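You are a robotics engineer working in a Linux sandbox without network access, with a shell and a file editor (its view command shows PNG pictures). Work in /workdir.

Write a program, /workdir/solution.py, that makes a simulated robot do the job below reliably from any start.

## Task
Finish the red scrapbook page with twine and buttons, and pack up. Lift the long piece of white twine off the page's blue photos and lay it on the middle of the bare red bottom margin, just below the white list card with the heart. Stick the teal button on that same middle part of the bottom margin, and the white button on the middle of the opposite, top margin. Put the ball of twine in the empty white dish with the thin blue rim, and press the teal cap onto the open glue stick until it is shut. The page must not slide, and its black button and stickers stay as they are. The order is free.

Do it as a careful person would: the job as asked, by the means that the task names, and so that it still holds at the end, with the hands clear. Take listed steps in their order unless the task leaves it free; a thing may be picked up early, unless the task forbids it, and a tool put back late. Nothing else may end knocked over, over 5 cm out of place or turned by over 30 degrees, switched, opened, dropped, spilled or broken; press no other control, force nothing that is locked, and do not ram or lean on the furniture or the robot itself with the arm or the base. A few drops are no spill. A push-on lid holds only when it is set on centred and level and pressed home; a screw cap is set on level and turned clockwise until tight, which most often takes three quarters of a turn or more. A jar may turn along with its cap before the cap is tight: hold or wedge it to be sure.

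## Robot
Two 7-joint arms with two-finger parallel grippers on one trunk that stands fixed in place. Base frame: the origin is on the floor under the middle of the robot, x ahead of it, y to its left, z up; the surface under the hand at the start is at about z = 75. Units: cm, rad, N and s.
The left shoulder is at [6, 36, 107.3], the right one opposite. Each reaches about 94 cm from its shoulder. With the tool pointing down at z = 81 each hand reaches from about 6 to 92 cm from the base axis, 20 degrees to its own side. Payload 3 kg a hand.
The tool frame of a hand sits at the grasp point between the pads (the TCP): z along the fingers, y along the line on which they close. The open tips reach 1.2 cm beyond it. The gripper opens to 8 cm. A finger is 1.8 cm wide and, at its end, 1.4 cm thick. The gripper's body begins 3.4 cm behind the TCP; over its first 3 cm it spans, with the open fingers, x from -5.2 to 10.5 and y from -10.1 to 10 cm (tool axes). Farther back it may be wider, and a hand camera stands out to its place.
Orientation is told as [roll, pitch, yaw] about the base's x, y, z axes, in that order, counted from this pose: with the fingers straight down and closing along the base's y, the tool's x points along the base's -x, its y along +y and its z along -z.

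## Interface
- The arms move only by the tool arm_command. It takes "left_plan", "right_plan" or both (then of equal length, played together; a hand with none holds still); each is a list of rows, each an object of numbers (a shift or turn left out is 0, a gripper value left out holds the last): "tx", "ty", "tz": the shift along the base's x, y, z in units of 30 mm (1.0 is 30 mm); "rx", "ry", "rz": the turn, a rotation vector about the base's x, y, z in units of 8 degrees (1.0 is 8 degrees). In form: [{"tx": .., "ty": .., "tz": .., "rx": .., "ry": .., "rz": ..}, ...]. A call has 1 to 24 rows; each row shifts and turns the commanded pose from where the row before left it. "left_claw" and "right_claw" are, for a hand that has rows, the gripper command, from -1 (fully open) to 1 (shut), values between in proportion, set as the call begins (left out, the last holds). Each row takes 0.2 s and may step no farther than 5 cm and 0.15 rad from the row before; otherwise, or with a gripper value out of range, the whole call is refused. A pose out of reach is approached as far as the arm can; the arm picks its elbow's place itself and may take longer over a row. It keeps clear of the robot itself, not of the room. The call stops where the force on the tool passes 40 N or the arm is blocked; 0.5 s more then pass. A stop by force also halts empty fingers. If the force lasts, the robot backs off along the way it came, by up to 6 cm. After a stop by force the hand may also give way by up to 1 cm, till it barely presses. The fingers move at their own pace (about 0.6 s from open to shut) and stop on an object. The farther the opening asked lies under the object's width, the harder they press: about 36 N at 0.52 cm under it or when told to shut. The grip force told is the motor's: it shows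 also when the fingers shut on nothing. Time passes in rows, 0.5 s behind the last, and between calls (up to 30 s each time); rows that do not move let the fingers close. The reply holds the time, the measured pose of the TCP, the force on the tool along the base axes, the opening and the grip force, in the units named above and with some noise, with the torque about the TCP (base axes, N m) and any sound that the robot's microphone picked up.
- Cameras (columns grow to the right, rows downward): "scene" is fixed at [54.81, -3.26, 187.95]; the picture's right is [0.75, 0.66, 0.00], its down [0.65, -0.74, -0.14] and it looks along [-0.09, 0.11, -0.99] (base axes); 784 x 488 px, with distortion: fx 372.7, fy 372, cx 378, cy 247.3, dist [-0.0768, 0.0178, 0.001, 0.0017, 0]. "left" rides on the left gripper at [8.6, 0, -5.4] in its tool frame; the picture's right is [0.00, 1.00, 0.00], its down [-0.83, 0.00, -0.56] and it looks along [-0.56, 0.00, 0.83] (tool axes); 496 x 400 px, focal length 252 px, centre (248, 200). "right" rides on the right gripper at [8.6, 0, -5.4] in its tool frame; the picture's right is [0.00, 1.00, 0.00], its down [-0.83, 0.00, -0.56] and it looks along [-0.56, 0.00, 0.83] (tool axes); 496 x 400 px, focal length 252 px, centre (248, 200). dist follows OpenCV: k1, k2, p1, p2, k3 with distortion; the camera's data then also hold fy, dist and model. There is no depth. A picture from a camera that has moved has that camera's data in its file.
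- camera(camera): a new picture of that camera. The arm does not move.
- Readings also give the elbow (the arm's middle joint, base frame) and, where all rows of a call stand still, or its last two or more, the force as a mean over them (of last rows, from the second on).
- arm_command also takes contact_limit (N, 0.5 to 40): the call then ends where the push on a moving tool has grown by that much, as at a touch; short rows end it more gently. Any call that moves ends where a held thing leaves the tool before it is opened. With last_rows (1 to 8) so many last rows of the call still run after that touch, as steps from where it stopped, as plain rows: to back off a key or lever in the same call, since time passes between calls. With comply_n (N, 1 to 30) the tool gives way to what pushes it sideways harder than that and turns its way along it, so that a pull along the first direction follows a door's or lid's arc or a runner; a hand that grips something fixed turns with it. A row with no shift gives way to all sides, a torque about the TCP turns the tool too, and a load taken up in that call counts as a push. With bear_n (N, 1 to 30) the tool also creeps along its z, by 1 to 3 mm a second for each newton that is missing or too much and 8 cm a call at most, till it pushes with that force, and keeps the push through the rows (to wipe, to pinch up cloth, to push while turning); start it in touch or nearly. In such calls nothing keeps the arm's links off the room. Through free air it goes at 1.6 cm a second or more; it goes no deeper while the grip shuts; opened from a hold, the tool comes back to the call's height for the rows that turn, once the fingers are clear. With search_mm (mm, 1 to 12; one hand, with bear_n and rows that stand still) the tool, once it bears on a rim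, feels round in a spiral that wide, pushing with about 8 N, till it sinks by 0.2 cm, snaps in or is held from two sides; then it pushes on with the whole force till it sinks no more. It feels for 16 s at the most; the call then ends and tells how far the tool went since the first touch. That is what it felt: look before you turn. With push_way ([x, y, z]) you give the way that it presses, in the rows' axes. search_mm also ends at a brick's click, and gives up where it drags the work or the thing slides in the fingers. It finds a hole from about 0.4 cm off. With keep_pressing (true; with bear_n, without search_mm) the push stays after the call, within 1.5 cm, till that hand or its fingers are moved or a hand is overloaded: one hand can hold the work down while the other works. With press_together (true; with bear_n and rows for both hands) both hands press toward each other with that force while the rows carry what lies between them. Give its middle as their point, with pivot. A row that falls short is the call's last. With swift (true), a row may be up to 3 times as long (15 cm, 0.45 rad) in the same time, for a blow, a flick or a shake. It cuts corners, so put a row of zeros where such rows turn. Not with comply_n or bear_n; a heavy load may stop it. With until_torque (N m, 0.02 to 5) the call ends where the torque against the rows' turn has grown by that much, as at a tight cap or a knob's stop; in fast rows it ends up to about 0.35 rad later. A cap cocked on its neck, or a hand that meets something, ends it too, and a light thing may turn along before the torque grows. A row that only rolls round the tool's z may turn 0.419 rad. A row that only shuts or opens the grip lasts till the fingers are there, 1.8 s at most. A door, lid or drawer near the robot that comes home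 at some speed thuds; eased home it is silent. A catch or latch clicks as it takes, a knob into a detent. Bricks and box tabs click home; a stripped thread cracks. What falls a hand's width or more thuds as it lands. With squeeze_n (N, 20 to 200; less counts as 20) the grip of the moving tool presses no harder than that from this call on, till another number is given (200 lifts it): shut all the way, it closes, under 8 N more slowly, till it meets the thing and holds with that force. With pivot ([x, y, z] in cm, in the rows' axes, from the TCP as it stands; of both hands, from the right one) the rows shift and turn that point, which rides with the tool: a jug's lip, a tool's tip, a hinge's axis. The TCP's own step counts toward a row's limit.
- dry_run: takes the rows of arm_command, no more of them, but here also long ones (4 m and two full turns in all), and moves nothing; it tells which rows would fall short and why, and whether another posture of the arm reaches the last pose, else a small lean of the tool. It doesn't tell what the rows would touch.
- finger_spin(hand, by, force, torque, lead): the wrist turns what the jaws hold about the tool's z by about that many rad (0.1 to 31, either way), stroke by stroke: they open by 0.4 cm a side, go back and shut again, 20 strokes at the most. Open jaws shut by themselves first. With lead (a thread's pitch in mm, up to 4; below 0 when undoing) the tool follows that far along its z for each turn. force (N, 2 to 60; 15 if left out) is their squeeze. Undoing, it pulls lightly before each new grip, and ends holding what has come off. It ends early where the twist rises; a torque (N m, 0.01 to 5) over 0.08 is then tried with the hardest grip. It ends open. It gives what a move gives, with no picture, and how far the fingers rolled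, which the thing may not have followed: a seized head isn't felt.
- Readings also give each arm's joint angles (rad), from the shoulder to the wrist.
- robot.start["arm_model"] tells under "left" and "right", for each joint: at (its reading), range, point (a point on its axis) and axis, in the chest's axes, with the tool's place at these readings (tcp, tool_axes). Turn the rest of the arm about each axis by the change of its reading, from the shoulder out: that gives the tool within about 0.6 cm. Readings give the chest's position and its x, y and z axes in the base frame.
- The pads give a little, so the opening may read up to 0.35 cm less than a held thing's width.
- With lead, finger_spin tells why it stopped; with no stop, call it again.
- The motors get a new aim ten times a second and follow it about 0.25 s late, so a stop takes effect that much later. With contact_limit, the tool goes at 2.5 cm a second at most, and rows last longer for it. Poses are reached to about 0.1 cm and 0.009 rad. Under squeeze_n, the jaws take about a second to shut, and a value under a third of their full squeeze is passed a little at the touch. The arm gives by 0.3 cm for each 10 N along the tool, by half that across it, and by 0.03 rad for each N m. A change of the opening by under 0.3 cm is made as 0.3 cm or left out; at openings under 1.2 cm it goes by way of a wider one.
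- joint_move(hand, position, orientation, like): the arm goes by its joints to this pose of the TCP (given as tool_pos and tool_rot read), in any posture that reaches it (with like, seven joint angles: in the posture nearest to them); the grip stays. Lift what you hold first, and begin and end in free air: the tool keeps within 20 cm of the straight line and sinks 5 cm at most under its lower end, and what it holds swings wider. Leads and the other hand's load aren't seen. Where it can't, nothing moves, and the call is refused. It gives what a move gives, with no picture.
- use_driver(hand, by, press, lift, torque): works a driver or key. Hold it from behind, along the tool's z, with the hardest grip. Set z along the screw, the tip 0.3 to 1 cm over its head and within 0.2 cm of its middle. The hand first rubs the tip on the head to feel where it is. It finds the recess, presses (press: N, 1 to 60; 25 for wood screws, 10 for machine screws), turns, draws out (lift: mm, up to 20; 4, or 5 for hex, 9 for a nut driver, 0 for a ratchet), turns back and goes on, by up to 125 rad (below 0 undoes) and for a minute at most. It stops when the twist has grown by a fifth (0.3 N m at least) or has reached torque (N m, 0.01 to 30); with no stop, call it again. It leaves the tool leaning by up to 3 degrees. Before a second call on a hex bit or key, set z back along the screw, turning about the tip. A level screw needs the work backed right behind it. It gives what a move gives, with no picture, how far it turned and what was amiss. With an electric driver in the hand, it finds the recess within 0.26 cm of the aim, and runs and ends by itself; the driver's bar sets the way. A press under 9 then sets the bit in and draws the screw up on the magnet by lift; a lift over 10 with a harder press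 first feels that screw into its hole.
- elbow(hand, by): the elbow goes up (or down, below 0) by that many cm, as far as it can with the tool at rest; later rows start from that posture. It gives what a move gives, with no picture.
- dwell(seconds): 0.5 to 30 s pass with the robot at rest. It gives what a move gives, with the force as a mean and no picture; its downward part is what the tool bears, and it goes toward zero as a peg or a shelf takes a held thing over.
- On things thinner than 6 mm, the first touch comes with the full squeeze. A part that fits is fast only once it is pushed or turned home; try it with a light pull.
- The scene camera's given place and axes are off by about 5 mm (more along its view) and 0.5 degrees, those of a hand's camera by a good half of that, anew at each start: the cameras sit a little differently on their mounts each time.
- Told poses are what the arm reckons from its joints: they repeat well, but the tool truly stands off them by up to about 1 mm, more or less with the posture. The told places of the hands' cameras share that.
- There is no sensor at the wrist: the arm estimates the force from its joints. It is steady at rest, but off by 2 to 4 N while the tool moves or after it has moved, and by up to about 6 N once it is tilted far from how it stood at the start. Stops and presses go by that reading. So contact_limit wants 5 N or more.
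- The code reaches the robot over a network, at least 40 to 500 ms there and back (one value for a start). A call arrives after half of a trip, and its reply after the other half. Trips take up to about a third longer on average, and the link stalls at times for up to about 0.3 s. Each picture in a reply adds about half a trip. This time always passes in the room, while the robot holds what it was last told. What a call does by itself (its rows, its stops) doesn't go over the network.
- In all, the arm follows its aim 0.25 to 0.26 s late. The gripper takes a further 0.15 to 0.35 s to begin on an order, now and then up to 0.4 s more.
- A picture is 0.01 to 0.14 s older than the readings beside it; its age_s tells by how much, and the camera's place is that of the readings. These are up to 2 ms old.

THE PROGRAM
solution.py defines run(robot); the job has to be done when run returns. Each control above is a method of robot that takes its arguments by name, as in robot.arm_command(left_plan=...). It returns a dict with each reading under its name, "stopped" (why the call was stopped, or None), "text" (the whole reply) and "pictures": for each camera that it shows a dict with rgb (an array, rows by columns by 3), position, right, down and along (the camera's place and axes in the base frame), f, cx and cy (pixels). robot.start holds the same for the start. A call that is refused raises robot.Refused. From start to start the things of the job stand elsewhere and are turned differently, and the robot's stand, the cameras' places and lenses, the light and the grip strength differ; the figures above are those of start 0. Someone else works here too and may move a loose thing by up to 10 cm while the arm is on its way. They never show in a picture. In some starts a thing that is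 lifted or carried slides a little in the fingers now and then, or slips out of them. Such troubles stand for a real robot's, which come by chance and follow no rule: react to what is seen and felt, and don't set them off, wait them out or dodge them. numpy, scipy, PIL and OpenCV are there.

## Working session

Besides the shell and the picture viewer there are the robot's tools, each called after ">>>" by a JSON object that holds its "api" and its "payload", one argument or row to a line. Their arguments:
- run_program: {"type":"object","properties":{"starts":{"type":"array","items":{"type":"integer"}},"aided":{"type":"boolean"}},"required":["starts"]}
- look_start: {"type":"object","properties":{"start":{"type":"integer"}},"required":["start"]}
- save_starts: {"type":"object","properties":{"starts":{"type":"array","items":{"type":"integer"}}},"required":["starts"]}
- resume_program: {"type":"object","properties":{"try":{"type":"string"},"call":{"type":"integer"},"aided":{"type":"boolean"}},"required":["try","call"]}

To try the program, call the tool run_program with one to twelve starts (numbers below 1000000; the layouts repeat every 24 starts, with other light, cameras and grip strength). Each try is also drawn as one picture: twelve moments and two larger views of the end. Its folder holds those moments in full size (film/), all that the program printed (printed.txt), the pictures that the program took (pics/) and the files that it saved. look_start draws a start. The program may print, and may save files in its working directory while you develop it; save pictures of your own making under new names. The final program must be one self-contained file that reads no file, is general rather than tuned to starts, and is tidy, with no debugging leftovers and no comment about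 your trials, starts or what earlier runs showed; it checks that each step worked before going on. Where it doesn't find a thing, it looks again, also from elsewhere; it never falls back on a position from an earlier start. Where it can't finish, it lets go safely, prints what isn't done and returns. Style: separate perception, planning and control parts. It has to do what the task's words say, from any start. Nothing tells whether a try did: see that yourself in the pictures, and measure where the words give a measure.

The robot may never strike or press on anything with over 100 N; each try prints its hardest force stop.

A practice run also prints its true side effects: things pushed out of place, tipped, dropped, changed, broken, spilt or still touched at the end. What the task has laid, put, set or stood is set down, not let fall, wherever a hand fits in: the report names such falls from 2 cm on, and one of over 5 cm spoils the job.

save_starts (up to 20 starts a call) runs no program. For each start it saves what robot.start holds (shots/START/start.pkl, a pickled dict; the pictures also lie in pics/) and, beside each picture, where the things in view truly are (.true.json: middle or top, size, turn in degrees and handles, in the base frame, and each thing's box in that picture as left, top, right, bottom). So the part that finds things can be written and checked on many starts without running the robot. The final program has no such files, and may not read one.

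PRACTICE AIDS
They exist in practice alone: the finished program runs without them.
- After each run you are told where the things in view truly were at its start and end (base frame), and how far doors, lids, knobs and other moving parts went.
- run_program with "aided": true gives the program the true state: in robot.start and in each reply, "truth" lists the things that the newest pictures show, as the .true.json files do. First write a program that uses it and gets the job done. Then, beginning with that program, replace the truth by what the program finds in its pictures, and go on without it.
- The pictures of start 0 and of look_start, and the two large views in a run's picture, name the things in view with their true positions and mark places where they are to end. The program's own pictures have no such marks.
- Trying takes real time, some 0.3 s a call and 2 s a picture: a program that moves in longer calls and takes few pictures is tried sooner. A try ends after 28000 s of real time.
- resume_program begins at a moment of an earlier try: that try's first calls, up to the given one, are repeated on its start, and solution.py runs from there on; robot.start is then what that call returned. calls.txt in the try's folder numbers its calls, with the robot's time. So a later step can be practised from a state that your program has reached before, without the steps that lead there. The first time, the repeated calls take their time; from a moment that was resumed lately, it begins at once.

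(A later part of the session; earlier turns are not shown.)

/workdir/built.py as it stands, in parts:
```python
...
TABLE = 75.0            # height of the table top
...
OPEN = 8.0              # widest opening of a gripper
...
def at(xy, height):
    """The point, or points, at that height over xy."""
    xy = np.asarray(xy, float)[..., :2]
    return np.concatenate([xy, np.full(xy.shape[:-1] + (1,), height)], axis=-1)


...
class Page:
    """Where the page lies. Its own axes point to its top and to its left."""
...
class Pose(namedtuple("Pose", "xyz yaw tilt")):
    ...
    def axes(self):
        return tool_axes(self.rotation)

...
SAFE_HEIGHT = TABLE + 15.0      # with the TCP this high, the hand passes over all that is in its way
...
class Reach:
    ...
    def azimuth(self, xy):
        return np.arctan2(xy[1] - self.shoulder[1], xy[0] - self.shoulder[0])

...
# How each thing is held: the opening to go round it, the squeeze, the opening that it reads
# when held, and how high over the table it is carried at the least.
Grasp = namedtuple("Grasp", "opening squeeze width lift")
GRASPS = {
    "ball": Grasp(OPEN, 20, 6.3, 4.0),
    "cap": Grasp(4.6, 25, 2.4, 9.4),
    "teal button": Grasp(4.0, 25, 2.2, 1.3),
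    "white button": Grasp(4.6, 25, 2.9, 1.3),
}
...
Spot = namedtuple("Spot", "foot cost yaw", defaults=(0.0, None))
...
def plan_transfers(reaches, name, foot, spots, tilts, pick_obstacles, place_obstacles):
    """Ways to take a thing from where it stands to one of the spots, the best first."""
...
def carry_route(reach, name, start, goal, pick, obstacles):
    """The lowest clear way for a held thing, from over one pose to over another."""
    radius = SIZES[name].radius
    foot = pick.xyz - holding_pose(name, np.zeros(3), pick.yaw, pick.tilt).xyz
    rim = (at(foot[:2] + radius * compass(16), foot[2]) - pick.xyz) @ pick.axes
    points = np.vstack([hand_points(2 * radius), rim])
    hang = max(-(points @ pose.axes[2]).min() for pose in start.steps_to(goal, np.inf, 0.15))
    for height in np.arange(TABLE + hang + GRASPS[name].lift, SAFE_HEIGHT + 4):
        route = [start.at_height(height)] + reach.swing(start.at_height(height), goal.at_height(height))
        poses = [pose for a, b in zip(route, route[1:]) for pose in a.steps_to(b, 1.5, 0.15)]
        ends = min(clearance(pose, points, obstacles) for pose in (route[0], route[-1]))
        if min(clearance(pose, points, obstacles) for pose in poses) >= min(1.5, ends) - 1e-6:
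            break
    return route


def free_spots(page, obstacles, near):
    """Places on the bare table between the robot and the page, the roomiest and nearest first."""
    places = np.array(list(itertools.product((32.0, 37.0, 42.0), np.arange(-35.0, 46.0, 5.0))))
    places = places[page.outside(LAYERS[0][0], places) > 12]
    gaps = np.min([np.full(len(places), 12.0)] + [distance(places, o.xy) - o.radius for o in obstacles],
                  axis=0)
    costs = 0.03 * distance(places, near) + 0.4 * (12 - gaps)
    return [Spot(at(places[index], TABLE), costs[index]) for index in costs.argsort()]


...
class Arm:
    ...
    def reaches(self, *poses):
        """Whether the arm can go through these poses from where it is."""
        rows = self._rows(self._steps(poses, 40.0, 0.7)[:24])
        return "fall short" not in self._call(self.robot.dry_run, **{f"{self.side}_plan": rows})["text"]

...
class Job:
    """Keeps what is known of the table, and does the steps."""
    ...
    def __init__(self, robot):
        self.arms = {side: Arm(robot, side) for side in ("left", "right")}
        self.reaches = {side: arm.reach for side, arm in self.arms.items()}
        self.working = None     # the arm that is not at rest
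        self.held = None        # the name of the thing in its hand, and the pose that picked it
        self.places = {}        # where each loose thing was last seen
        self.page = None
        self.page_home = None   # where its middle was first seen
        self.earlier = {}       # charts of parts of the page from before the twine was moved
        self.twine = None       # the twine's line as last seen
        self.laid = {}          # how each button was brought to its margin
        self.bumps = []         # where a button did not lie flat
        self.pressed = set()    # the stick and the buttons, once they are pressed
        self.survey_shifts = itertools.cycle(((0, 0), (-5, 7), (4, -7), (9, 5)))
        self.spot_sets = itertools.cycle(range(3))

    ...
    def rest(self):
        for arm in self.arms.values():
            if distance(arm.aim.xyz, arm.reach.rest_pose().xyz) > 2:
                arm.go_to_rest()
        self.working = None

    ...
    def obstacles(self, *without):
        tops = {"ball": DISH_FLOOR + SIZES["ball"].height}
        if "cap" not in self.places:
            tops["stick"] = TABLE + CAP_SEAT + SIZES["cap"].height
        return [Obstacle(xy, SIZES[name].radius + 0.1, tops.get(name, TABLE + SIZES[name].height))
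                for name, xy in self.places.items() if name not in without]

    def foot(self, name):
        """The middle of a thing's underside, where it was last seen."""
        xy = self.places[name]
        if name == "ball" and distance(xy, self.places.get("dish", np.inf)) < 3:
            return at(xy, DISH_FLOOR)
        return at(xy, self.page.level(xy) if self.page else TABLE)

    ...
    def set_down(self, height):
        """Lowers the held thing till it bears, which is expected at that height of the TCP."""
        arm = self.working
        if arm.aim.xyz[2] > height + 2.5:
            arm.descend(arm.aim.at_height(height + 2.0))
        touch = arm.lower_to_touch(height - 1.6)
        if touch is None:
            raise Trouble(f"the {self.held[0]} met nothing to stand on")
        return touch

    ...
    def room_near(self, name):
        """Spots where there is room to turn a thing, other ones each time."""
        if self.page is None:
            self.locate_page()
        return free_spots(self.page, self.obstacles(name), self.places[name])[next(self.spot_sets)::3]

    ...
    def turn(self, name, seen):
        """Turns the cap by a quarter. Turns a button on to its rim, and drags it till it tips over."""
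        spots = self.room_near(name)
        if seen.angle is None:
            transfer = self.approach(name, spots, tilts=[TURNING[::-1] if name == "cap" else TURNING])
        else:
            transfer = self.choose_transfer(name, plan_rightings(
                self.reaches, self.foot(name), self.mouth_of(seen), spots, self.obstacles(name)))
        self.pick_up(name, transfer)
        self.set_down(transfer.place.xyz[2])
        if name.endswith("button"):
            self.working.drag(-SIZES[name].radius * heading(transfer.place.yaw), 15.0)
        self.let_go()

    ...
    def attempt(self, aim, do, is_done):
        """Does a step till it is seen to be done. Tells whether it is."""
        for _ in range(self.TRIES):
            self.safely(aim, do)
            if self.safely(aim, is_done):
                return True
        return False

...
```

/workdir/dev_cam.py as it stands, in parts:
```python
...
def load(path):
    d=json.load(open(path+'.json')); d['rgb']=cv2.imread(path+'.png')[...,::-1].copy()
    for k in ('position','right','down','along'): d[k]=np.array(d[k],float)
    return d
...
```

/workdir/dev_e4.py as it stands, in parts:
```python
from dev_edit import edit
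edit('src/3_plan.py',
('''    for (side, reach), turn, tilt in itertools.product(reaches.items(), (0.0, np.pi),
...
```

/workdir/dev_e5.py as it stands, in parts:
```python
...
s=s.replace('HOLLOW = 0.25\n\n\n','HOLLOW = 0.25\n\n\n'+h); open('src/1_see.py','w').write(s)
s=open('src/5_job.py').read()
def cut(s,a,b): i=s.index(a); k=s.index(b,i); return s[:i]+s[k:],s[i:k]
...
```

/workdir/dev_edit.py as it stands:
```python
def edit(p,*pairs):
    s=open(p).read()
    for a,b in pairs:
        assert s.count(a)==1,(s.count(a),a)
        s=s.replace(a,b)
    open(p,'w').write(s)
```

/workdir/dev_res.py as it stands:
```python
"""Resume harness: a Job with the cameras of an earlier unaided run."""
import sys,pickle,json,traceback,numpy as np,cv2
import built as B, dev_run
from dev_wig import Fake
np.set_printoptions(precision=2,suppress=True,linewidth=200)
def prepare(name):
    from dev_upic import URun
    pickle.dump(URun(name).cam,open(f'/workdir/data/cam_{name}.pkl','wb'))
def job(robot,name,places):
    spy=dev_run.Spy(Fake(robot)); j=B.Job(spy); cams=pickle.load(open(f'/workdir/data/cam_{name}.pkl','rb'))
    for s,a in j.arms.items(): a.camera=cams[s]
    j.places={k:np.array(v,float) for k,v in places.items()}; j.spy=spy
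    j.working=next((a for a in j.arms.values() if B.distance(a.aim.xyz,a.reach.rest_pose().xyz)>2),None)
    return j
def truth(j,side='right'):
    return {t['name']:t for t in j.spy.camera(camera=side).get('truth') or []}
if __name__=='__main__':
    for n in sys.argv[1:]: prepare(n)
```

>>> {"api": "run_program", "payload": {
  "starts": [152,153,156,158],
  "aided": true
}}

```text
start 152: the program ran to its end; ended at 521 s after 232 calls; force stops 0; side effects: button white tipped; glue stick/cap tipped; picture: runs/046_start152/film.png
truly, at the start (base frame, cm): long piece of twine middle [72.8, -3.0, 75.5]; page bottom margin top [61.8, 5.5, 75.0], turned -95.0 degrees; self-adhesive button middle [50.1, -3.8, 75.3], turned -57.0 degrees; page top margin top [87.5, -0.4, 75.0], turned -95.0 degrees; self-adhesive button middle [44.5, 3.6, 75.3], turned 65.0 degrees; ball of twine middle [35.5, 17.2, 78.3], turned -138.0 degrees; bead dish middle [40.0, 48.7, 76.2], turned 134.0 degrees; glue stick middle [42.0, -18.3, 79.1], turned -30.0 degrees; film strip paper middle [64.3, 34.0, 75.0], its own corners [[61.6, 34.8, 75.0], [62.7, 31.6, 75.0], [67.0, 33.1, 75.0], [66.0, 36.4, 75.0]], 100% lying open; brown tape roll middle [73.7, 28.6, 75.3], turned -90.0 degrees; paper camera middle [64.3, 36.2, 75.2], its own corners [[62.5, 38.4, 75.2], [61.4, 35.8, 75.2], [66.1, 34.0, 75.2], [67.2, 36.5, 75.3]], 100% lying open; paper pennant middle [64.6, 36.7, 75.2], its own corners [[63.3, 36.7, 75.2], [63.3, 36.5, 75.2], [66.3, 35.5, 75.3], [65.4, 38.1, 75.2]], 100% lying open; paper film frame middle [68.2, 35.6, 75.3], its own corners [[66.7, 36.2, 75.2], [67.1, 34.4, 75.2], [69.6, 35.1, 75.3], [69.2, 36.9, 75.3]], 100% lying open; self-adhesive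 button middle [67.1, 7.5, 75.4], turned -70.0 degrees; glue stick cap middle [47.0, -24.0, 76.7], turned -90.0 degrees; short piece of twine middle [69.1, 8.7, 75.3]
truly, at the end (base frame, cm): long piece of twine middle [72.8, -3.0, 75.5]; page bottom margin top [61.8, 5.5, 75.0], turned -95.0 degrees; self-adhesive button middle [37.5, 8.9, 75.3], turned -123.0 degrees; page top margin top [87.5, -0.4, 75.0], turned -95.0 degrees; self-adhesive button middle [37.7, -35.0, 75.3], turned 1.0 degrees; ball of twine middle [35.5, 17.2, 78.3], turned -138.0 degrees; bead dish middle [40.0, 48.7, 76.2], turned 134.0 degrees; glue stick middle [42.0, -18.3, 79.1], turned -30.0 degrees; paper word strip middle [61.0, 41.4, 75.1], its own corners [[60.8, 42.8, 75.1], [60.7, 40.0, 75.1], [61.2, 39.9, 75.1], [61.3, 42.8, 75.1]], 100% lying open; paper label middle [61.9, 40.8, 75.2], its own corners [[61.9, 42.2, 75.2], [61.4, 39.5, 75.2], [61.9, 39.3, 75.2], [62.4, 42.1, 75.2]], 100% lying open; card strip middle [63.0, -56.5, 75.0], turned -93.0 degrees; black paper offcut middle [61.6, 38.6, 75.0], its own corners [[57.5, 39.3, 75.0], [60.8, 35.1, 75.0], [65.4, 37.5, 75.0], [62.6, 42.7, 75.0]], 100% lying open; starry paper card middle [63.8, 42.6, 75.1], its own corners [[61.7, 46.1, 75.1], [61.2, 38.6, 75.1], [66.0, 39.1, 75.2], [66.2, 46.6, 75.2]], 100% lying open; white tape roll middle [64.4, 41.8, 75.7], turned -90.0 degrees; seat ticket middle [64.2, 41.1, 75.2], its own corners [[63.0, 43.3, 75.2], [63.5, 38.6, 75.2], [65.2, 38.9, 75.2], [65.1, 43.6, 75.2]], 100% lying open; paper ticket middle [64.5, 41.9, 75.2], its own corners [[62.6, 42.7, 75.2], [64.5, 39.7, 75.2], [66.4, 41.0, 75.3], [64.4, 44.0, 75.2]], 100% lying open
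truly, parts that move: punch lever turns from -14 (shut) to 0 (open) degrees: -14 at the start, -14 to -14 on the way, -14 at the end
To cap: the cap met nothing to stand on.
To white button: the right hand was stopped in row 18 (right hand): the held thing left the tool; the commanded pose is now the measured one.

start 153: the program ran to its end; ended at 661 s after 264 calls; force stops 1, the hardest at 40 N; side effects: none; picture: runs/046_start153/film.png
truly, at the start (base frame, cm): long piece of twine middle [67.8, -3.0, 75.5]; page bottom margin top [56.8, 5.5, 75.0], turned -95.0 degrees; self-adhesive button middle [41.9, -7.4, 75.3], turned 131.0 degrees; page top margin top [82.5, -0.4, 75.0], turned -95.0 degrees; self-adhesive button middle [27.0, 9.1, 75.3], turned 67.0 degrees; ball of twine middle [40.9, 37.0, 78.3], turned -107.0 degrees; bead dish middle [28.5, 29.3, 76.2], turned 81.0 degrees; glue stick middle [28.6, -22.3, 79.1], turned -41.0 degrees; self-adhesive button middle [67.0, -28.5, 75.3], turned -90.0 degrees; self-adhesive button middle [67.5, -33.5, 75.3], turned -65.0 degrees; film strip paper middle [59.3, 34.0, 75.0], its own corners [[56.6, 34.8, 75.0], [57.7, 31.6, 75.0], [62.0, 33.1, 75.0], [61.0, 36.4, 75.0]], 100% lying open; paper film frame middle [63.2, 35.6, 75.3], its own corners [[61.7, 36.2, 75.2], [62.1, 34.4, 75.2], [64.6, 35.1, 75.3], [64.2, 36.9, 75.3]], 100% lying open; paper camera middle [59.3, 36.2, 75.2], its own corners [[57.5, 38.4, 75.2], [56.4, 35.8, 75.2], [61.1, 34.0, 75.2], [62.2, 36.5, 75.3]], 100% lying open; paper pennant middle [59.6, 36.7, 75.2], its own corners [[58.3, 36.7, 75.2], [58.3, 36.5, 75.2], [61.3, 35.5, 75.3], [60.4, 38.1, 75.2]], 100% lying open; paper clock face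 middle [59.5, 36.6, 75.1], its own corners [[58.1, 38.0, 75.1], [58.1, 35.1, 75.1], [61.0, 35.2, 75.2], [61.0, 38.1, 75.2]], 100% lying open; brown tape roll middle [68.7, 28.6, 75.3], turned -90.0 degrees
truly, at the end (base frame, cm): long piece of twine middle [67.8, -3.0, 75.5]; page bottom margin top [56.8, 5.5, 75.0], turned -95.0 degrees; self-adhesive button middle [32.5, -4.7, 75.3], turned 141.0 degrees; page top margin top [82.5, -0.4, 75.0], turned -95.0 degrees; self-adhesive button middle [42.7, -24.9, 75.3], turned 9.0 degrees; ball of twine middle [40.9, 37.0, 78.3], turned -107.0 degrees; bead dish middle [28.5, 29.3, 76.2], turned 81.0 degrees; glue stick middle [28.6, -22.3, 79.1], turned -41.0 degrees; paper word strip middle [56.0, 41.4, 75.1], its own corners [[55.8, 42.8, 75.1], [55.7, 40.0, 75.1], [56.2, 39.9, 75.1], [56.3, 42.8, 75.1]], 100% lying open; paper label middle [56.9, 40.8, 75.2], its own corners [[56.9, 42.2, 75.2], [56.4, 39.5, 75.2], [56.9, 39.3, 75.2], [57.4, 42.1, 75.2]], 100% lying open; card strip middle [58.0, -56.5, 75.0], turned -93.0 degrees; black paper offcut middle [56.6, 38.6, 75.0], its own corners [[52.5, 39.3, 75.0], [55.8, 35.1, 75.0], [60.4, 37.5, 75.0], [57.6, 42.7, 75.0]], 100% lying open; starry paper card middle [58.8, 42.6, 75.1], its own corners [[56.7, 46.1, 75.1], [56.2, 38.6, 75.1], [61.0, 39.1, 75.2], [61.2, 46.6, 75.2]], 100% lying open; white tape roll middle [59.4, 41.8, 75.7], turned -90.0 degrees; paper ticket middle [59.5, 41.9, 75.2], its own corners [[57.6, 42.7, 75.2], [59.5, 39.7, 75.2], [61.4, 41.0, 75.3], [59.4, 44.0, 75.2]], 100% lying open; seat ticket middle [59.2, 41.1, 75.2], its own corners [[58.0, 43.3, 75.2], [58.5, 38.6, 75.2], [60.2, 38.9, 75.2], [60.1, 43.6, 75.2]], 100% lying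 open
truly, parts that move: press crank turns from 0 (shut) to 360 (open) degrees: 0 at the start, 0 to 0 on the way, 0 at the end; punch lever turns from -14 (shut) to 0 (open) degrees: -14 at the start, -14 to -14 on the way, -14 at the end

start 156: the program ran to its end; ended at 304 s after 123 calls; force stops 0; side effects: glue stick/cap tipped; picture: runs/046_start156/film.png
truly, at the start (base frame, cm): long piece of twine middle [67.8, 2.0, 75.5]; page bottom margin top [56.8, 10.5, 75.0], turned -95.0 degrees; self-adhesive button middle [45.9, 8.5, 75.3], turned -11.0 degrees; page top margin top [82.5, 4.6, 75.0], turned -95.0 degrees; self-adhesive button middle [28.4, 13.2, 75.3], turned -144.0 degrees; ball of twine middle [36.6, 11.9, 78.3], turned -155.0 degrees; bead dish middle [37.6, 47.1, 76.2], turned -9.0 degrees; glue stick middle [35.7, -14.9, 79.1], turned -102.0 degrees; self-adhesive button middle [67.0, -23.5, 75.3], turned -90.0 degrees; ticket booth sticker middle [68.3, -3.1, 75.6], turned -90.0 degrees; self-adhesive button middle [67.5, -28.5, 75.3], turned -65.0 degrees; brown tape roll middle [68.7, 33.6, 75.3], turned -90.0 degrees; card middle [76.0, -28.0, 75.0], turned -86.0 degrees; film strip paper middle [59.3, 39.0, 75.0], its own corners [[56.6, 39.8, 75.0], [57.7, 36.6, 75.0], [62.0, 38.1, 75.0], [61.0, 41.4, 75.0]], 100% lying open; short piece of twine middle [64.1, 13.7, 75.3]; paper film frame middle [63.2, 40.6, 75.3], its own corners [[61.7, 41.2, 75.2], [62.1, 39.4, 75.2], [64.6, 40.1, 75.3], [64.2, 41.9, 75.3]], 100% lying open
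truly, at the end (base frame, cm): long piece of twine middle [67.8, 2.0, 75.5]; page bottom margin top [56.8, 10.5, 75.0], turned -95.0 degrees; self-adhesive button middle [32.2, -5.0, 75.3], turned 131.0 degrees; page top margin top [82.5, 4.6, 75.0], turned -95.0 degrees; self-adhesive button middle [28.4, 13.2, 75.3], turned -144.0 degrees; ball of twine middle [36.6, 11.9, 78.3], turned -155.0 degrees; bead dish middle [37.6, 47.1, 76.2], turned -9.0 degrees; glue stick middle [35.7, -14.9, 79.1], turned -102.0 degrees; glue stick cap middle [38.4, -33.6, 76.3], turned -74.0 degrees; black paper offcut middle [56.6, 43.6, 75.0], its own corners [[52.5, 44.3, 75.0], [55.8, 40.1, 75.0], [60.4, 42.5, 75.0], [57.6, 47.7, 75.0]], 100% lying open; card strip middle [58.0, -51.5, 75.0], turned -93.0 degrees; white tape roll middle [59.4, 46.8, 75.7], turned -90.0 degrees; starry paper card middle [58.8, 47.6, 75.1], its own corners [[56.7, 51.1, 75.1], [56.2, 43.6, 75.1], [61.0, 44.1, 75.2], [61.2, 51.6, 75.2]], 100% lying open; seat ticket middle [59.2, 46.1, 75.2], its own corners [[58.0, 48.3, 75.2], [58.5, 43.6, 75.2], [60.2, 43.9, 75.2], [60.1, 48.6, 75.2]], 100% lying open; paper ticket middle [59.5, 46.9, 75.2], its own corners [[57.6, 47.7, 75.2], [59.5, 44.7, 75.2], [61.4, 46.0, 75.3], [59.4, 49.0, 75.2]], 100% lying open; paper camera middle [59.3, 41.2, 75.2], its own corners [[57.5, 43.4, 75.2], [56.4, 40.8, 75.2], [61.1, 39.0, 75.2], [62.2, 41.5, 75.3]], 100% lying open
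To cap: the right hand was stopped in row 19 (right hand): the held thing left the tool; the commanded pose is now the measured one.
To teal button: no hand can take the teal button to its place.

start 158: the program ran to its end; ended at 395 s after 168 calls; force stops 0; side effects: glue stick/cap tipped; picture: runs/046_start158/film.png
truly, at the start (base frame, cm): long piece of twine middle [67.8, -3.0, 75.5]; page bottom margin top [56.8, 5.5, 75.0], turned -95.0 degrees; self-adhesive button middle [26.9, -17.4, 75.3], turned -139.0 degrees; page top margin top [82.5, -0.4, 75.0], turned -95.0 degrees; self-adhesive button middle [25.2, 2.6, 75.3], turned -3.0 degrees; ball of twine middle [37.3, 19.1, 78.3], turned -10.0 degrees; bead dish middle [43.9, 51.7, 76.2], turned 127.0 degrees; glue stick middle [38.3, -18.4, 79.1], turned 92.0 degrees; brown tape roll middle [68.7, 28.6, 75.3], turned -90.0 degrees; paper film frame middle [63.2, 35.6, 75.3], its own corners [[61.7, 36.2, 75.2], [62.1, 34.4, 75.2], [64.6, 35.1, 75.3], [64.2, 36.9, 75.3]], 100% lying open; film strip paper middle [59.3, 34.0, 75.0], its own corners [[56.6, 34.8, 75.0], [57.7, 31.6, 75.0], [62.0, 33.1, 75.0], [61.0, 36.4, 75.0]], 100% lying open; paper camera middle [59.3, 36.2, 75.2], its own corners [[57.5, 38.4, 75.2], [56.4, 35.8, 75.2], [61.1, 34.0, 75.2], [62.2, 36.5, 75.3]], 100% lying open; paper pennant middle [59.6, 36.7, 75.2], its own corners [[58.3, 36.7, 75.2], [58.3, 36.5, 75.2], [61.3, 35.5, 75.3], [60.4, 38.1, 75.2]], 100% lying open; round paper tag middle [62.7, 37.9, 75.3], its own corners [[60.7, 39.8, 75.2], [60.7, 35.8, 75.3], [64.7, 36.0, 75.4], [64.7, 40.1, 75.3]], 100% lying open; paper clock face middle [59.5, 36.6, 75.1], its own corners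 [[58.1, 38.0, 75.1], [58.1, 35.1, 75.1], [61.0, 35.2, 75.2], [61.0, 38.1, 75.2]], 100% lying open; spare zip pull middle [68.9, 38.5, 75.5], turned -116.0 degrees
truly, at the end (base frame, cm): long piece of twine middle [67.8, -3.0, 75.5]; page bottom margin top [56.8, 5.5, 75.0], turned -95.0 degrees; self-adhesive button middle [37.2, -35.0, 75.3], turned 28.0 degrees; page top margin top [82.5, -0.4, 75.0], turned -95.0 degrees; self-adhesive button middle [37.8, -4.6, 75.3], turned -168.0 degrees; ball of twine middle [37.3, 19.1, 78.3], turned -10.0 degrees; glue stick middle [38.3, -18.4, 79.1], turned 92.0 degrees; glue stick cap middle [39.9, -27.5, 76.3], turned -30.0 degrees; card strip middle [58.0, -56.5, 75.0], turned -93.0 degrees; black paper offcut middle [56.6, 38.6, 75.0], its own corners [[52.5, 39.3, 75.0], [55.8, 35.1, 75.0], [60.4, 37.5, 75.0], [57.6, 42.7, 75.0]], 100% lying open; starry paper card middle [58.8, 42.6, 75.1], its own corners [[56.7, 46.1, 75.1], [56.2, 38.6, 75.1], [61.0, 39.1, 75.2], [61.2, 46.6, 75.2]], 100% lying open; white tape roll middle [59.4, 41.8, 75.7], turned -90.0 degrees; paper ticket middle [59.5, 41.9, 75.2], its own corners [[57.6, 42.7, 75.2], [59.5, 39.7, 75.2], [61.4, 41.0, 75.3], [59.4, 44.0, 75.2]], 100% lying open; seat ticket middle [59.2, 41.1, 75.2], its own corners [[58.0, 43.3, 75.2], [58.5, 38.6, 75.2], [60.2, 38.9, 75.2], [60.1, 43.6, 75.2]], 100% lying open; paper camera middle [59.3, 36.2, 75.2], its own corners [[57.5, 38.4, 75.2], [56.4, 35.8, 75.2], [61.1, 34.0, 75.2], [62.2, 36.5, 75.3]], 100% lying open; sheet of clear wrapping film middle [61.7, 40.6, 75.1], its own corners [[56.8, 48.3, 75.0], [54.8, 34.4, 75.0], [66.6, 32.5, 75.2], [68.4, 47.0, 75.3]], 100% lying open
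To cap: the right hand was stopped in row 13 (right hand): the held thing left the tool; the commanded pose is now the measured one.
```

```bash
cd /workdir && for d in runs/046_*; do echo == $d; grep -E "^##|left the tool|fall short|Traceback|Error" $d/log.txt | sed -E "s/ q\[[^]]*\]//; s/ F\[.*STOP//" | cut -c1-170; done
```

```text
== runs/046_start152
## cap seen [ 47.04 -23.95] 0.97 False None true [47.0, -24.0, 76.7] 0 -90.0
## cap seen [ 40.74 -34.96] 0.93 False 0.0 true [40.7, -35.0, 76.3] 90 92.0
## cap seen [42.55 -6.09] 0.94 False 112 true [42.6, -6.2, 76.2] 89 25.0
## cap seen [ 32.34 -10.15] 0.76 True None true [32.3, -10.2, 76.7] 180 68.0
## teal button seen [44.51  3.63] 0.75 False None true [44.5, 3.6, 75.3] 0 65.0
## teal button seen [ 32.73 -30.05] 0.72 True None true [32.7, -30.1, 75.3] 180 -18.0
## teal button seen [ 37.72 -34.96] 0.9 False None true [37.7, -35.0, 75.3] 0 1.0
## white button seen [50.12 -3.77] 0.99 False None true [50.1, -3.8, 75.3] 0 -57.0
## white button seen [42.52  0.47] 0.75 True None true [42.5, 0.4, 75.3] 180 143.0
215 set_right/turn/approach/choose_transfer/reaches dry l11  left hand would fall short: row 10, 11 (row 10: joint 2, 7 at its end (1 is at the shoulder); short by 0.6 cm
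228 set_right/turn/pick_up/carry arm r18  t505.9 p[41.81  5.16 80.78] stopped in row 18 (right hand): the held thing left the tool; the commanded pose is now the measured
== runs/046_start153
## cap seen [ 41.93 -24.05] 0.97 False None true [42.0, -24.0, 76.7] 0 -90.0
## cap seen [ 40.64 -24.96] 0.91 False 22 true [40.8, -24.9, 76.3] 90 107.0
## cap seen [35.64 20.36] 0.97 False 0.0 true [35.6, 20.4, 76.3] 90 -89.0
## cap seen [42.6  19.56] 0.7 True None true [42.6, 19.6, 76.7] 180 80.0
## cap seen [42.03 10.2 ] 0.98 False None true [42.0, 10.2, 76.7] 0 -116.0
## teal button seen [27.03  9.09] 0.75 False None true [27.0, 9.1, 75.3] 0 67.0
## teal button seen [ 42.51 -24.69] 0.72 True None true [42.6, -24.8, 75.3] 180 27.0
## teal button seen [ 42.68 -24.83] 0.81 False None true [42.7, -24.9, 75.3] 0 9.0
## white button seen [41.78 -7.39] 0.83 False None true [41.9, -7.4, 75.3] 0 131.0
## white button seen [37.63 -9.68] 0.75 True None true [37.8, -9.7, 75.3] 180 -56.0
## white button seen [32.36 -4.66] 0.83 False None true [32.5, -4.7, 75.3] 0 141.0
== runs/046_start156
## cap seen [ 42.06 -19.11] 0.97 False None true [42.0, -19.0, 76.7] 0 -90.0
45 turn/set_down/descend arm r22 {'contact_limit': 8.0} t120.8 p[ 42.01 -30.1   80.62] stopped in row 19 (right hand): the held thing left the tool; the commanded pose is
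## teal button seen [28.44 13.28] 0.83 False None true [28.4, 13.2, 75.3] 0 -144.0
54 turn/approach/choose_transfer/reaches dry l16  left hand would fall short: row 15, 16 (row 15: joint 2, 7 at its end (1 is at the shoulder); short by 0.3 cm and 0.087 
## white button seen [45.95  8.61] 1.0 False None true [45.9, 8.5, 75.3] 0 -11.0
66 turn/approach/choose_transfer/reaches dry l12  left hand would fall short: row 12 (row 12: joint 2, 7 at its end (1 is at the shoulder); short by 12.4 cm and 0.035 rad
## white button seen [32.45 -4.74] 0.75 True None true [32.3, -4.7, 75.3] 180 59.0
## white button seen [32.28 -5.09] 1.0 False None true [32.2, -5.0, 75.3] 0 131.0
== runs/046_start158
## cap seen [ 42.16 -23.99] 0.95 False None true [42.0, -24.0, 76.7] 0 -90.0
43 turn/pick_up/carry arm r16  t109.6 p[ 42.02 -23.92  86.8 ] stopped in row 13 (right hand): the held thing left the tool; the commanded pose is now the measured one
## teal button seen [25.32  2.67] 0.8 False None true [25.2, 2.6, 75.3] 0 -3.0
54 turn/approach/choose_transfer/reaches dry l11  left hand would fall short: row 10, 11 (row 10: joint 2, 7 at its end (1 is at the shoulder); short by 0.9 cm and 0.244 
## teal button seen [37.58  0.53] 0.72 True None true [37.5, 0.5, 75.3] 180 147.0
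## teal button seen [37.95 -4.57] 0.83 False None true [37.8, -4.6, 75.3] 0 -168.0
## white button seen [ 27.02 -17.35] 1.0 False None true [26.9, -17.4, 75.3] 0 -139.0
## white button seen [ 32.8  -35.04] 0.75 True None true [32.7, -35.0, 75.3] 180 -110.0
## white button seen [ 37.33 -35.02] 1.0 False None true [37.2, -35.0, 75.3] 0 28.0
```

```bash
cd /workdir && grep -n -B4 -A3 "40 N\|passed" runs/046_start153/log.txt | sed -E 's/ \{(twine|page|bm|tm|ball|dish|stick|cap|teal|white)[^}]*\}//' | cut -c1-260 | head -20; cat > dev_t3.py <<'E'
import built as B, numpy as np, pickle
np.set_printoptions(precision=2,suppress=True)
class R: start=pickle.load(open('shots/0/start.pkl','rb'))
j=B.Job(R); j.page=B.Page((69.6,3),np.radians(-5))
def roll(r,p):
    f=p.axes[:,2]; fl=p.xyz-20.7*f-r.shoulder; a=fl-(fl@f)*f; w=fl-8.8*a/np.linalg.norm(a)
    st,lv=np.linalg.norm(w),np.linalg.norm(w[:2]); c=(st**2+r.FOREARM**2-r.UPPER_ARM**2)/(2*st*r.FOREARM); pit=np.arctan2(w[2],lv)-np.arccos(min(c,1))-r.KINK
    fa=np.append(np.cos(pit)*w[:2]/lv,np.sin(pit)); x,y=fa@p.axes[:,:2]; return np.arctan2(-y,-x)
for name,pl in (('teal button',{'teal button':(25.3,2.7),'white button':(27,-17.4),'ball':(37.3,19.1),'dish':(43.9,51.7),'stick':(38.3,-18.4)}),('teal button',{'teal button':(28.4,13.2),'white button':(45.9,8.5),'ball':(36.6,11.9),'dish':(37.6,47),'stick':(35.7,-15)}),('teal button',{'teal button':(28.4,6),'white button':(33,-15),'ball':(30,29),'dish':(34.6,45),'stick':(29,-25)})):
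  j.places={k:np.array(v) for k,v in pl.items()}
  for k in range(3):
    for t in B.plan_transfers(j.reaches,name,j.foot(name),j.room_near(name),[B.TURNING],j.obstacles(name),j.obstacles(name)):
        r=j.reaches[t.side]; print(k,t.side,*['%s turn %.2f roll %.2f |'%(p.xyz[:2],p.yaw-r.azimuth(p.xyz),roll(r,p)) for p in (t.pick,t.place)])
E
python dev_t3.py
```

```text
229-190 set_right/turn/pick_up/carry arm r10  t500.7 p[ 41.71 -25.09  78.51] F[-0.4  0.9 -0.5] w2.18 g23.6 q[2.6 0.3 0.9]
230-191 set_right/turn/set_down/lower_to_touch arm r24 {'contact_limit': 5.0} t506.3 p[ 41.67 -25.12  76.89] F[ 1.5 -0.2 -0.4] w2.18 g23.9 q[2.6 0.4 0.9]
231-192 set_right/turn/set_down/lower_to_touch arm r24 {'contact_limit': 5.0} t507.5 p[ 41.67 -25.11  76.88] F[ 1.4 -0.5  0. ] w2.18 g23.0 q[2.6 0.4 0.9] STOP stopped in row 2 (right hand): the force on the tool changed by as much as was asked; the commanded p
232-193 set_right/turn/drag/grip arm r1 {'squeeze_n': 20, 'right_claw': 1.0} t509.0 p[ 41.66 -25.11  76.88] F[ 1.3 -0.4 -0.4] w2.18 g17.9 q[2.6 0.4 0.9]
233:194 set_right/turn/drag arm r13 {'bear_n': 15.0} t512.2 p[ 42.62 -24.84  76.6 ] F[0.8 0.2 1.1] w2.18 g18.4 q[2.6 0.4 0.9] STOP stopped in row 13 (right hand): the force on the tool passed its limit at 40 N (the readings are from after the stop); the comman
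234-195 set_right/turn/drag/back_off arm r3  t513.6 p[ 42.5  -24.85  77.  ] F[-0.5 -0.7  0.3] w2.18 g17.9 q[2.6 0.4 0.9]
235-196 set_right/turn/let_go/back_off arm r3  t515.0 p[ 42.52 -24.84  77.22] F[-0.7 -0.9  0.2] w2.18 g18.6 q[2.6 0.4 0.9]
236-197 set_right/turn/let_go/grip arm r1 {'squeeze_n': 200, 'right_claw': 0.2} t516.2 p[ 42.52 -24.84  77.22] F[-0.7 -0.9  0.2] w3.19 g0.2 q[2.6 0.4 0.9]
0 left [25.51  2.34] turn 0.00 roll -0.00 | [31.85  0.2 ] turn 3.14 roll 3.14 |
0 right [25.27  3.12] turn 0.52 roll 0.17 | [31.85 -0.2 ] turn 3.14 roll -3.14 |
1 left [25.51  2.34] turn 0.00 roll -0.00 | [36.84  0.19] turn 3.14 roll 3.14 |
1 right [25.27  3.12] turn 0.52 roll 0.17 | [36.84 -0.19] turn 3.14 roll 3.14 |
2 left [25.51  2.34] turn 0.00 roll -0.00 | [32.21 -4.87] turn 1.57 roll 2.69 |
2 right [25.27  3.12] turn 0.52 roll 0.17 | [31.84 -5.19] turn 3.14 roll -3.14 |
0 left [28.1  12.91] turn -1.56 roll 0.03 | [31.76 30.06] turn 3.14 roll -3.14 |
0 right [28.08 13.47] turn 1.30 roll 0.43 | [ 36.75 -30.05] turn 3.14 roll 3.14 |
1 left [28.1  12.91] turn -1.56 roll 0.03 | [41.75 30.04] turn 3.14 roll 3.14 |
1 right [28.08 13.47] turn 1.30 roll 0.43 | [ 41.75 -30.04] turn 3.14 roll -3.14 |
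2 left [28.1  12.91] turn -1.56 roll 0.03 | [36.75 30.05] turn 3.14 roll 3.14 |
2 right [28.08 13.47] turn 1.30 roll 0.43 | [ 31.76 -30.06] turn 3.14 roll 3.14 |
0 left [28.65  5.66] turn 0.00 roll -0.00 | [31.84  5.19] turn 3.14 roll 3.14 |
0 right [28.69  6.31] turn -0.26 roll -0.10 | [31.87  4.79] turn 3.14 roll 3.14 |
1 left [28.65  5.66] turn 0.00 roll -0.00 | [31.82 10.18] turn 3.14 roll 3.14 |
1 right [28.69  6.31] turn -0.26 roll -0.10 | [31.88  9.78] turn 3.14 roll 3.14 |
2 left [28.65  5.66] turn 0.00 roll -0.00 | [31.85  0.2 ] turn 3.14 roll 3.14 |
2 right [28.69  6.31] turn -0.26 roll -0.10 | [31.85 -0.2 ] turn 3.14 roll -3.14 |
```

```bash
cd /workdir && cat > dev_e9.py <<'E'
from dev_edit import edit
edit('src/3_plan.py',
('''    for height in np.arange(TABLE + hang + GRASPS[name].lift, SAFE_HEIGHT + 4):
''','''    for height in max(TABLE + hang, start.xyz[2], goal.xyz[2]) + GRASPS[name].lift + np.arange(13):
'''),
('Grasp(OPEN, 20, 6.3, 4.0)','Grasp(OPEN, 20, 6.3, 3.2)'),('Grasp(4.6, 25, 2.4, 9.4)','Grasp(4.6, 25, 2.4, 3.2)'),
('and how high over the table it is carried at the least.','and how high over both its places it is carried at the least.'),
('''def free_spots(page, obstacles, near):
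    """Places on the bare table between the robot and the page, the roomiest and nearest first."""''',
'''def free_spots(page, obstacles, near, choice):
    """Places on the bare table between the robot and the page, the roomiest and nearest first.

    Each of the choices 0, 1 and 2 gives other places, and another yaw for the hand.
    """'''),
('''    return [Spot(at(places[index], TABLE), costs[index]) for index in costs.argsort()]''',
'''    return [Spot(at(places[index], TABLE), costs[index], yaw=choice * np.pi / 3)
            for index in costs.argsort()[choice::3]]'''))
edit('src/5_job.py',
('''self.places[name])[next(self.spot_sets)::3]''','''self.places[name], next(self.spot_choices))'''),
('self.spot_sets =','self.spot_choices ='),
('height - 1.6','height - 2.0'),('yaw), 15.0)','yaw), 12.0)'))
E
python dev_e9.py; ./dev_build.sh; python dev_t3.py; grep -n "B.find=" dev_mock.py | cut -c1-80; python dev_mock.py 0.05 0 3; awk 'length>105' built.py
cat > solution.py <<'E'
import sys; sys.path.insert(0,'/workdir')
from dev_res import *
def run(robot):
    j=job(robot,'040_168',{'cap':(42,-24),'stick':(37.7,-15.9)})
    print(j.attempt('shut',j.shut_stick,j.stick_is_shut)); j.rest()
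E
sed -n 60,68p runs/040_start168/calls.txt
```

```text
0 right [25.27  3.12] turn 0.52 roll 0.17 | [31.75  0.03] turn 2.09 roll 2.79 |
0 left [25.51  2.34] turn 0.00 roll -0.00 | [31.85  0.2 ] turn 3.14 roll 3.14 |
1 left [25.51  2.34] turn 0.00 roll -0.00 | [37.14  0.21] turn 1.83 roll 2.71 |
1 right [25.27  3.12] turn 0.52 roll 0.17 | [36.84 -0.19] turn 3.14 roll 3.14 |
2 left [25.51  2.34] turn 0.00 roll -0.00 | [31.99 -4.75] turn 2.62 roll 2.91 |
2 right [25.27  3.12] turn 0.52 roll 0.17 | [31.77 -4.89] turn 1.83 roll 2.85 |
0 left [28.1  12.91] turn -1.56 roll 0.03 | [31.76 30.06] turn 3.14 roll -3.14 |
0 right [28.08 13.47] turn 1.30 roll 0.43 | [ 36.75 -29.98] turn 2.88 roll 3.08 |
1 left [28.1  12.91] turn -1.56 roll 0.03 | [41.98 30.25] turn 1.83 roll 2.94 |
1 right [28.08 13.47] turn 1.30 roll 0.43 | [31.84 -5.19] turn 3.14 roll -3.14 |
2 left [28.1  12.91] turn -1.56 roll 0.03 | [36.86 30.21] turn 2.35 roll 3.00 |
2 right [28.08 13.47] turn 1.30 roll 0.43 | [ 31.83 -29.82] turn 2.09 roll 3.11 |
0 right [28.69  6.31] turn -0.26 roll -0.10 | [31.75  5.01] turn 2.09 roll 2.73 |
0 left [28.65  5.66] turn 0.00 roll -0.00 | [31.84  5.19] turn 3.14 roll 3.14 |
1 left [28.65  5.66] turn 0.00 roll -0.00 | [32.13 10.22] turn 1.83 roll 2.94 |
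1 right [28.69  6.31] turn -0.26 roll -0.10 | [31.88  9.78] turn 3.14 roll 3.14 |
2 left [28.65  5.66] turn 0.00 roll -0.00 | [31.85  0.2 ] turn 3.14 roll 3.14 |
2 right [28.69  6.31] turn -0.26 roll -0.10 | [37.19 -0.16] turn -1.57 roll -2.72 |
37:    B.find=lambda n,v,near,reach,*a,**k:see(n,near,reach); B.find_dish=lambda
All done.
start 0 calls 211 time 459
All done.
start 3 calls 188 time 412
    return [Part(Rotation.from_euler("yz", [np.pi / 2, angle]).apply(rims) + (TABLE + radius) * UP, True)]
    if (view.origin - end) @ way < 0.3 * distance(view.origin, end) or not sample(view.clear, rings).all():
                hollow = hollowness(view, at(seen.xy, TABLE + SIZES["cap"].radius), at(heading(end), 0.0))
60 124.9 s arm_command
61 127.1 s arm_command
62 130.3 s arm_command
63 134.3 s arm_command
64 136.0 s arm_command
65 136.1 s camera
66 139.7 s arm_command
67 139.8 s dry_run
68 141.0 s arm_command
```

>>> {"api": "resume_program", "payload": {
  "try": "040_start168",
  "call": 65,
  "aided": false
}}

```text
start 168: the program ran to its end; ended at 528 s after 165 calls; force stops 0; side effects: none; picture: runs/047_start168/film.png
truly, at the start (base frame, cm): long piece of twine middle [67.8, -3.1, 75.5]; page bottom margin top [56.8, 5.4, 75.0], turned -95.0 degrees; self-adhesive button middle [47.9, -3.6, 75.3], turned -9.0 degrees; page top margin top [82.5, -0.4, 75.0], turned -95.0 degrees; self-adhesive button middle [40.6, 12.3, 75.3], turned 81.0 degrees; ball of twine middle [43.7, 24.4, 78.3], turned 23.0 degrees; bead dish middle [40.9, 46.6, 76.2], turned -70.0 degrees; glue stick middle [37.7, -15.9, 79.1], turned -59.0 degrees; film strip paper middle [59.3, 33.9, 75.0], its own corners [[56.6, 34.8, 75.0], [57.7, 31.6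, 75.0], [62.0, 33.1, 75.0], [61.0, 36.3, 75.0]], 100% lying open; paper camera middle [59.3, 36.2, 75.2], its own corners [[57.5, 38.4, 75.2], [56.4, 35.8, 75.2], [61.1, 33.9, 75.2], [62.2, 36.5, 75.3]], 100% lying open; paper clock face middle [59.5, 36.6, 75.1], its own corners [[58.1, 37.9, 75.1], [58.1, 35.1, 75.1], [61.0, 35.2, 75.2], [61.0, 38.1, 75.2]], 100% lying open; paper pennant middle [59.6, 36.7, 75.2], its own corners [[58.3, 36.7, 75.2], [58.3, 36.5, 75.2], [61.4, 35.5, 75.3], [60.4, 38.1, 75.2]], 100% lying open; black paper offcut middle [56.6, 38.6, 75.0], its own corners [[52.5, 39.2, 75.0], [55.8, 35.1, 75.0], [60.4, 37.5, 75.0], [57.6, 42.7, 75.0]], 100% lying open; paper film frame middle [63.2, 35.6, 75.3], its own corners [[61.7, 36.1, 75.2], [62.1, 34.4, 75.2], [64.6, 35.1, 75.3], [64.2, 36.9, 75.3]], 100% lying open; small paper flag middle [57.4, 39.3, 75.2], its own corners [[57.0, 39.0, 75.2], [57.0, 38.9, 75.2], [57.8, 38.6, 75.2], [57.7, 40.7, 75.2]], 100% lying open; round paper tag middle [62.7, 37.9, 75.3], its own corners [[60.8, 39.8, 75.2], [60.7, 35.8, 75.3], [64.7, 36.0, 75.4], [64.7, 40.1, 75.3]], 100% lying open
truly, at the end (base frame, cm): long piece of twine middle [67.8, -3.1, 75.5]; page bottom margin top [56.8, 5.4, 75.0], turned -95.0 degrees; self-adhesive button middle [47.9, -3.6, 75.3], turned -9.0 degrees; page top margin top [82.5, -0.4, 75.0], turned -95.0 degrees; self-adhesive button middle [40.6, 12.3, 75.3], turned 81.0 degrees; ball of twine middle [41.0, 46.7, 79.1], turned 57.0 degrees; bead dish middle [40.9, 46.6, 76.2], turned -70.0 degrees; glue stick middle [37.7, -15.7, 79.1], turned -59.0 degrees; paper label middle [56.9, 40.8, 75.2], its own corners [[56.9, 42.2, 75.2], [56.4, 39.5, 75.2], [56.9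, 39.3, 75.2], [57.4, 42.1, 75.2]], 100% lying open; card strip middle [58.0, -56.5, 75.0], turned -93.0 degrees; black paper offcut middle [56.6, 38.6, 75.0], its own corners [[52.5, 39.2, 75.0], [55.8, 35.1, 75.0], [60.4, 37.5, 75.0], [57.6, 42.7, 75.0]], 100% lying open; starry paper card middle [58.8, 42.6, 75.1], its own corners [[56.7, 46.1, 75.1], [56.3, 38.6, 75.1], [61.0, 39.1, 75.2], [61.2, 46.6, 75.2]], 100% lying open; white tape roll middle [59.5, 41.8, 75.7], turned -90.0 degrees; paper ticket middle [59.5, 41.9, 75.2], its own corners [[57.6, 42.7, 75.2], [59.6, 39.7, 75.2], [61.4, 41.0, 75.3], [59.4, 44.0, 75.2]], 100% lying open; seat ticket middle [59.2, 41.1, 75.2], its own corners [[58.0, 43.3, 75.2], [58.6, 38.6, 75.2], [60.2, 38.9, 75.2], [60.1, 43.6, 75.2]], 100% lying open; paper camera middle [59.3, 36.2, 75.2], its own corners [[57.5, 38.4, 75.2], [56.4, 35.8, 75.2], [61.1, 33.9, 75.2], [62.2, 36.5, 75.3]], 100% lying open
truly, parts that move: punch lever turns from -14 (shut) to 0 (open) degrees: -14 at the start, -14 to -14 on the way, -14 at the end
To shut: the right hand was stopped in row 8 (right hand): the held thing left the tool; the commanded pose is now the measured one.
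To shut: no hand can take the cap to its place.
To shut: the left hand was stopped in row 12 (left hand): the held thing left the tool; the commanded pose is now the measured one.
True
```

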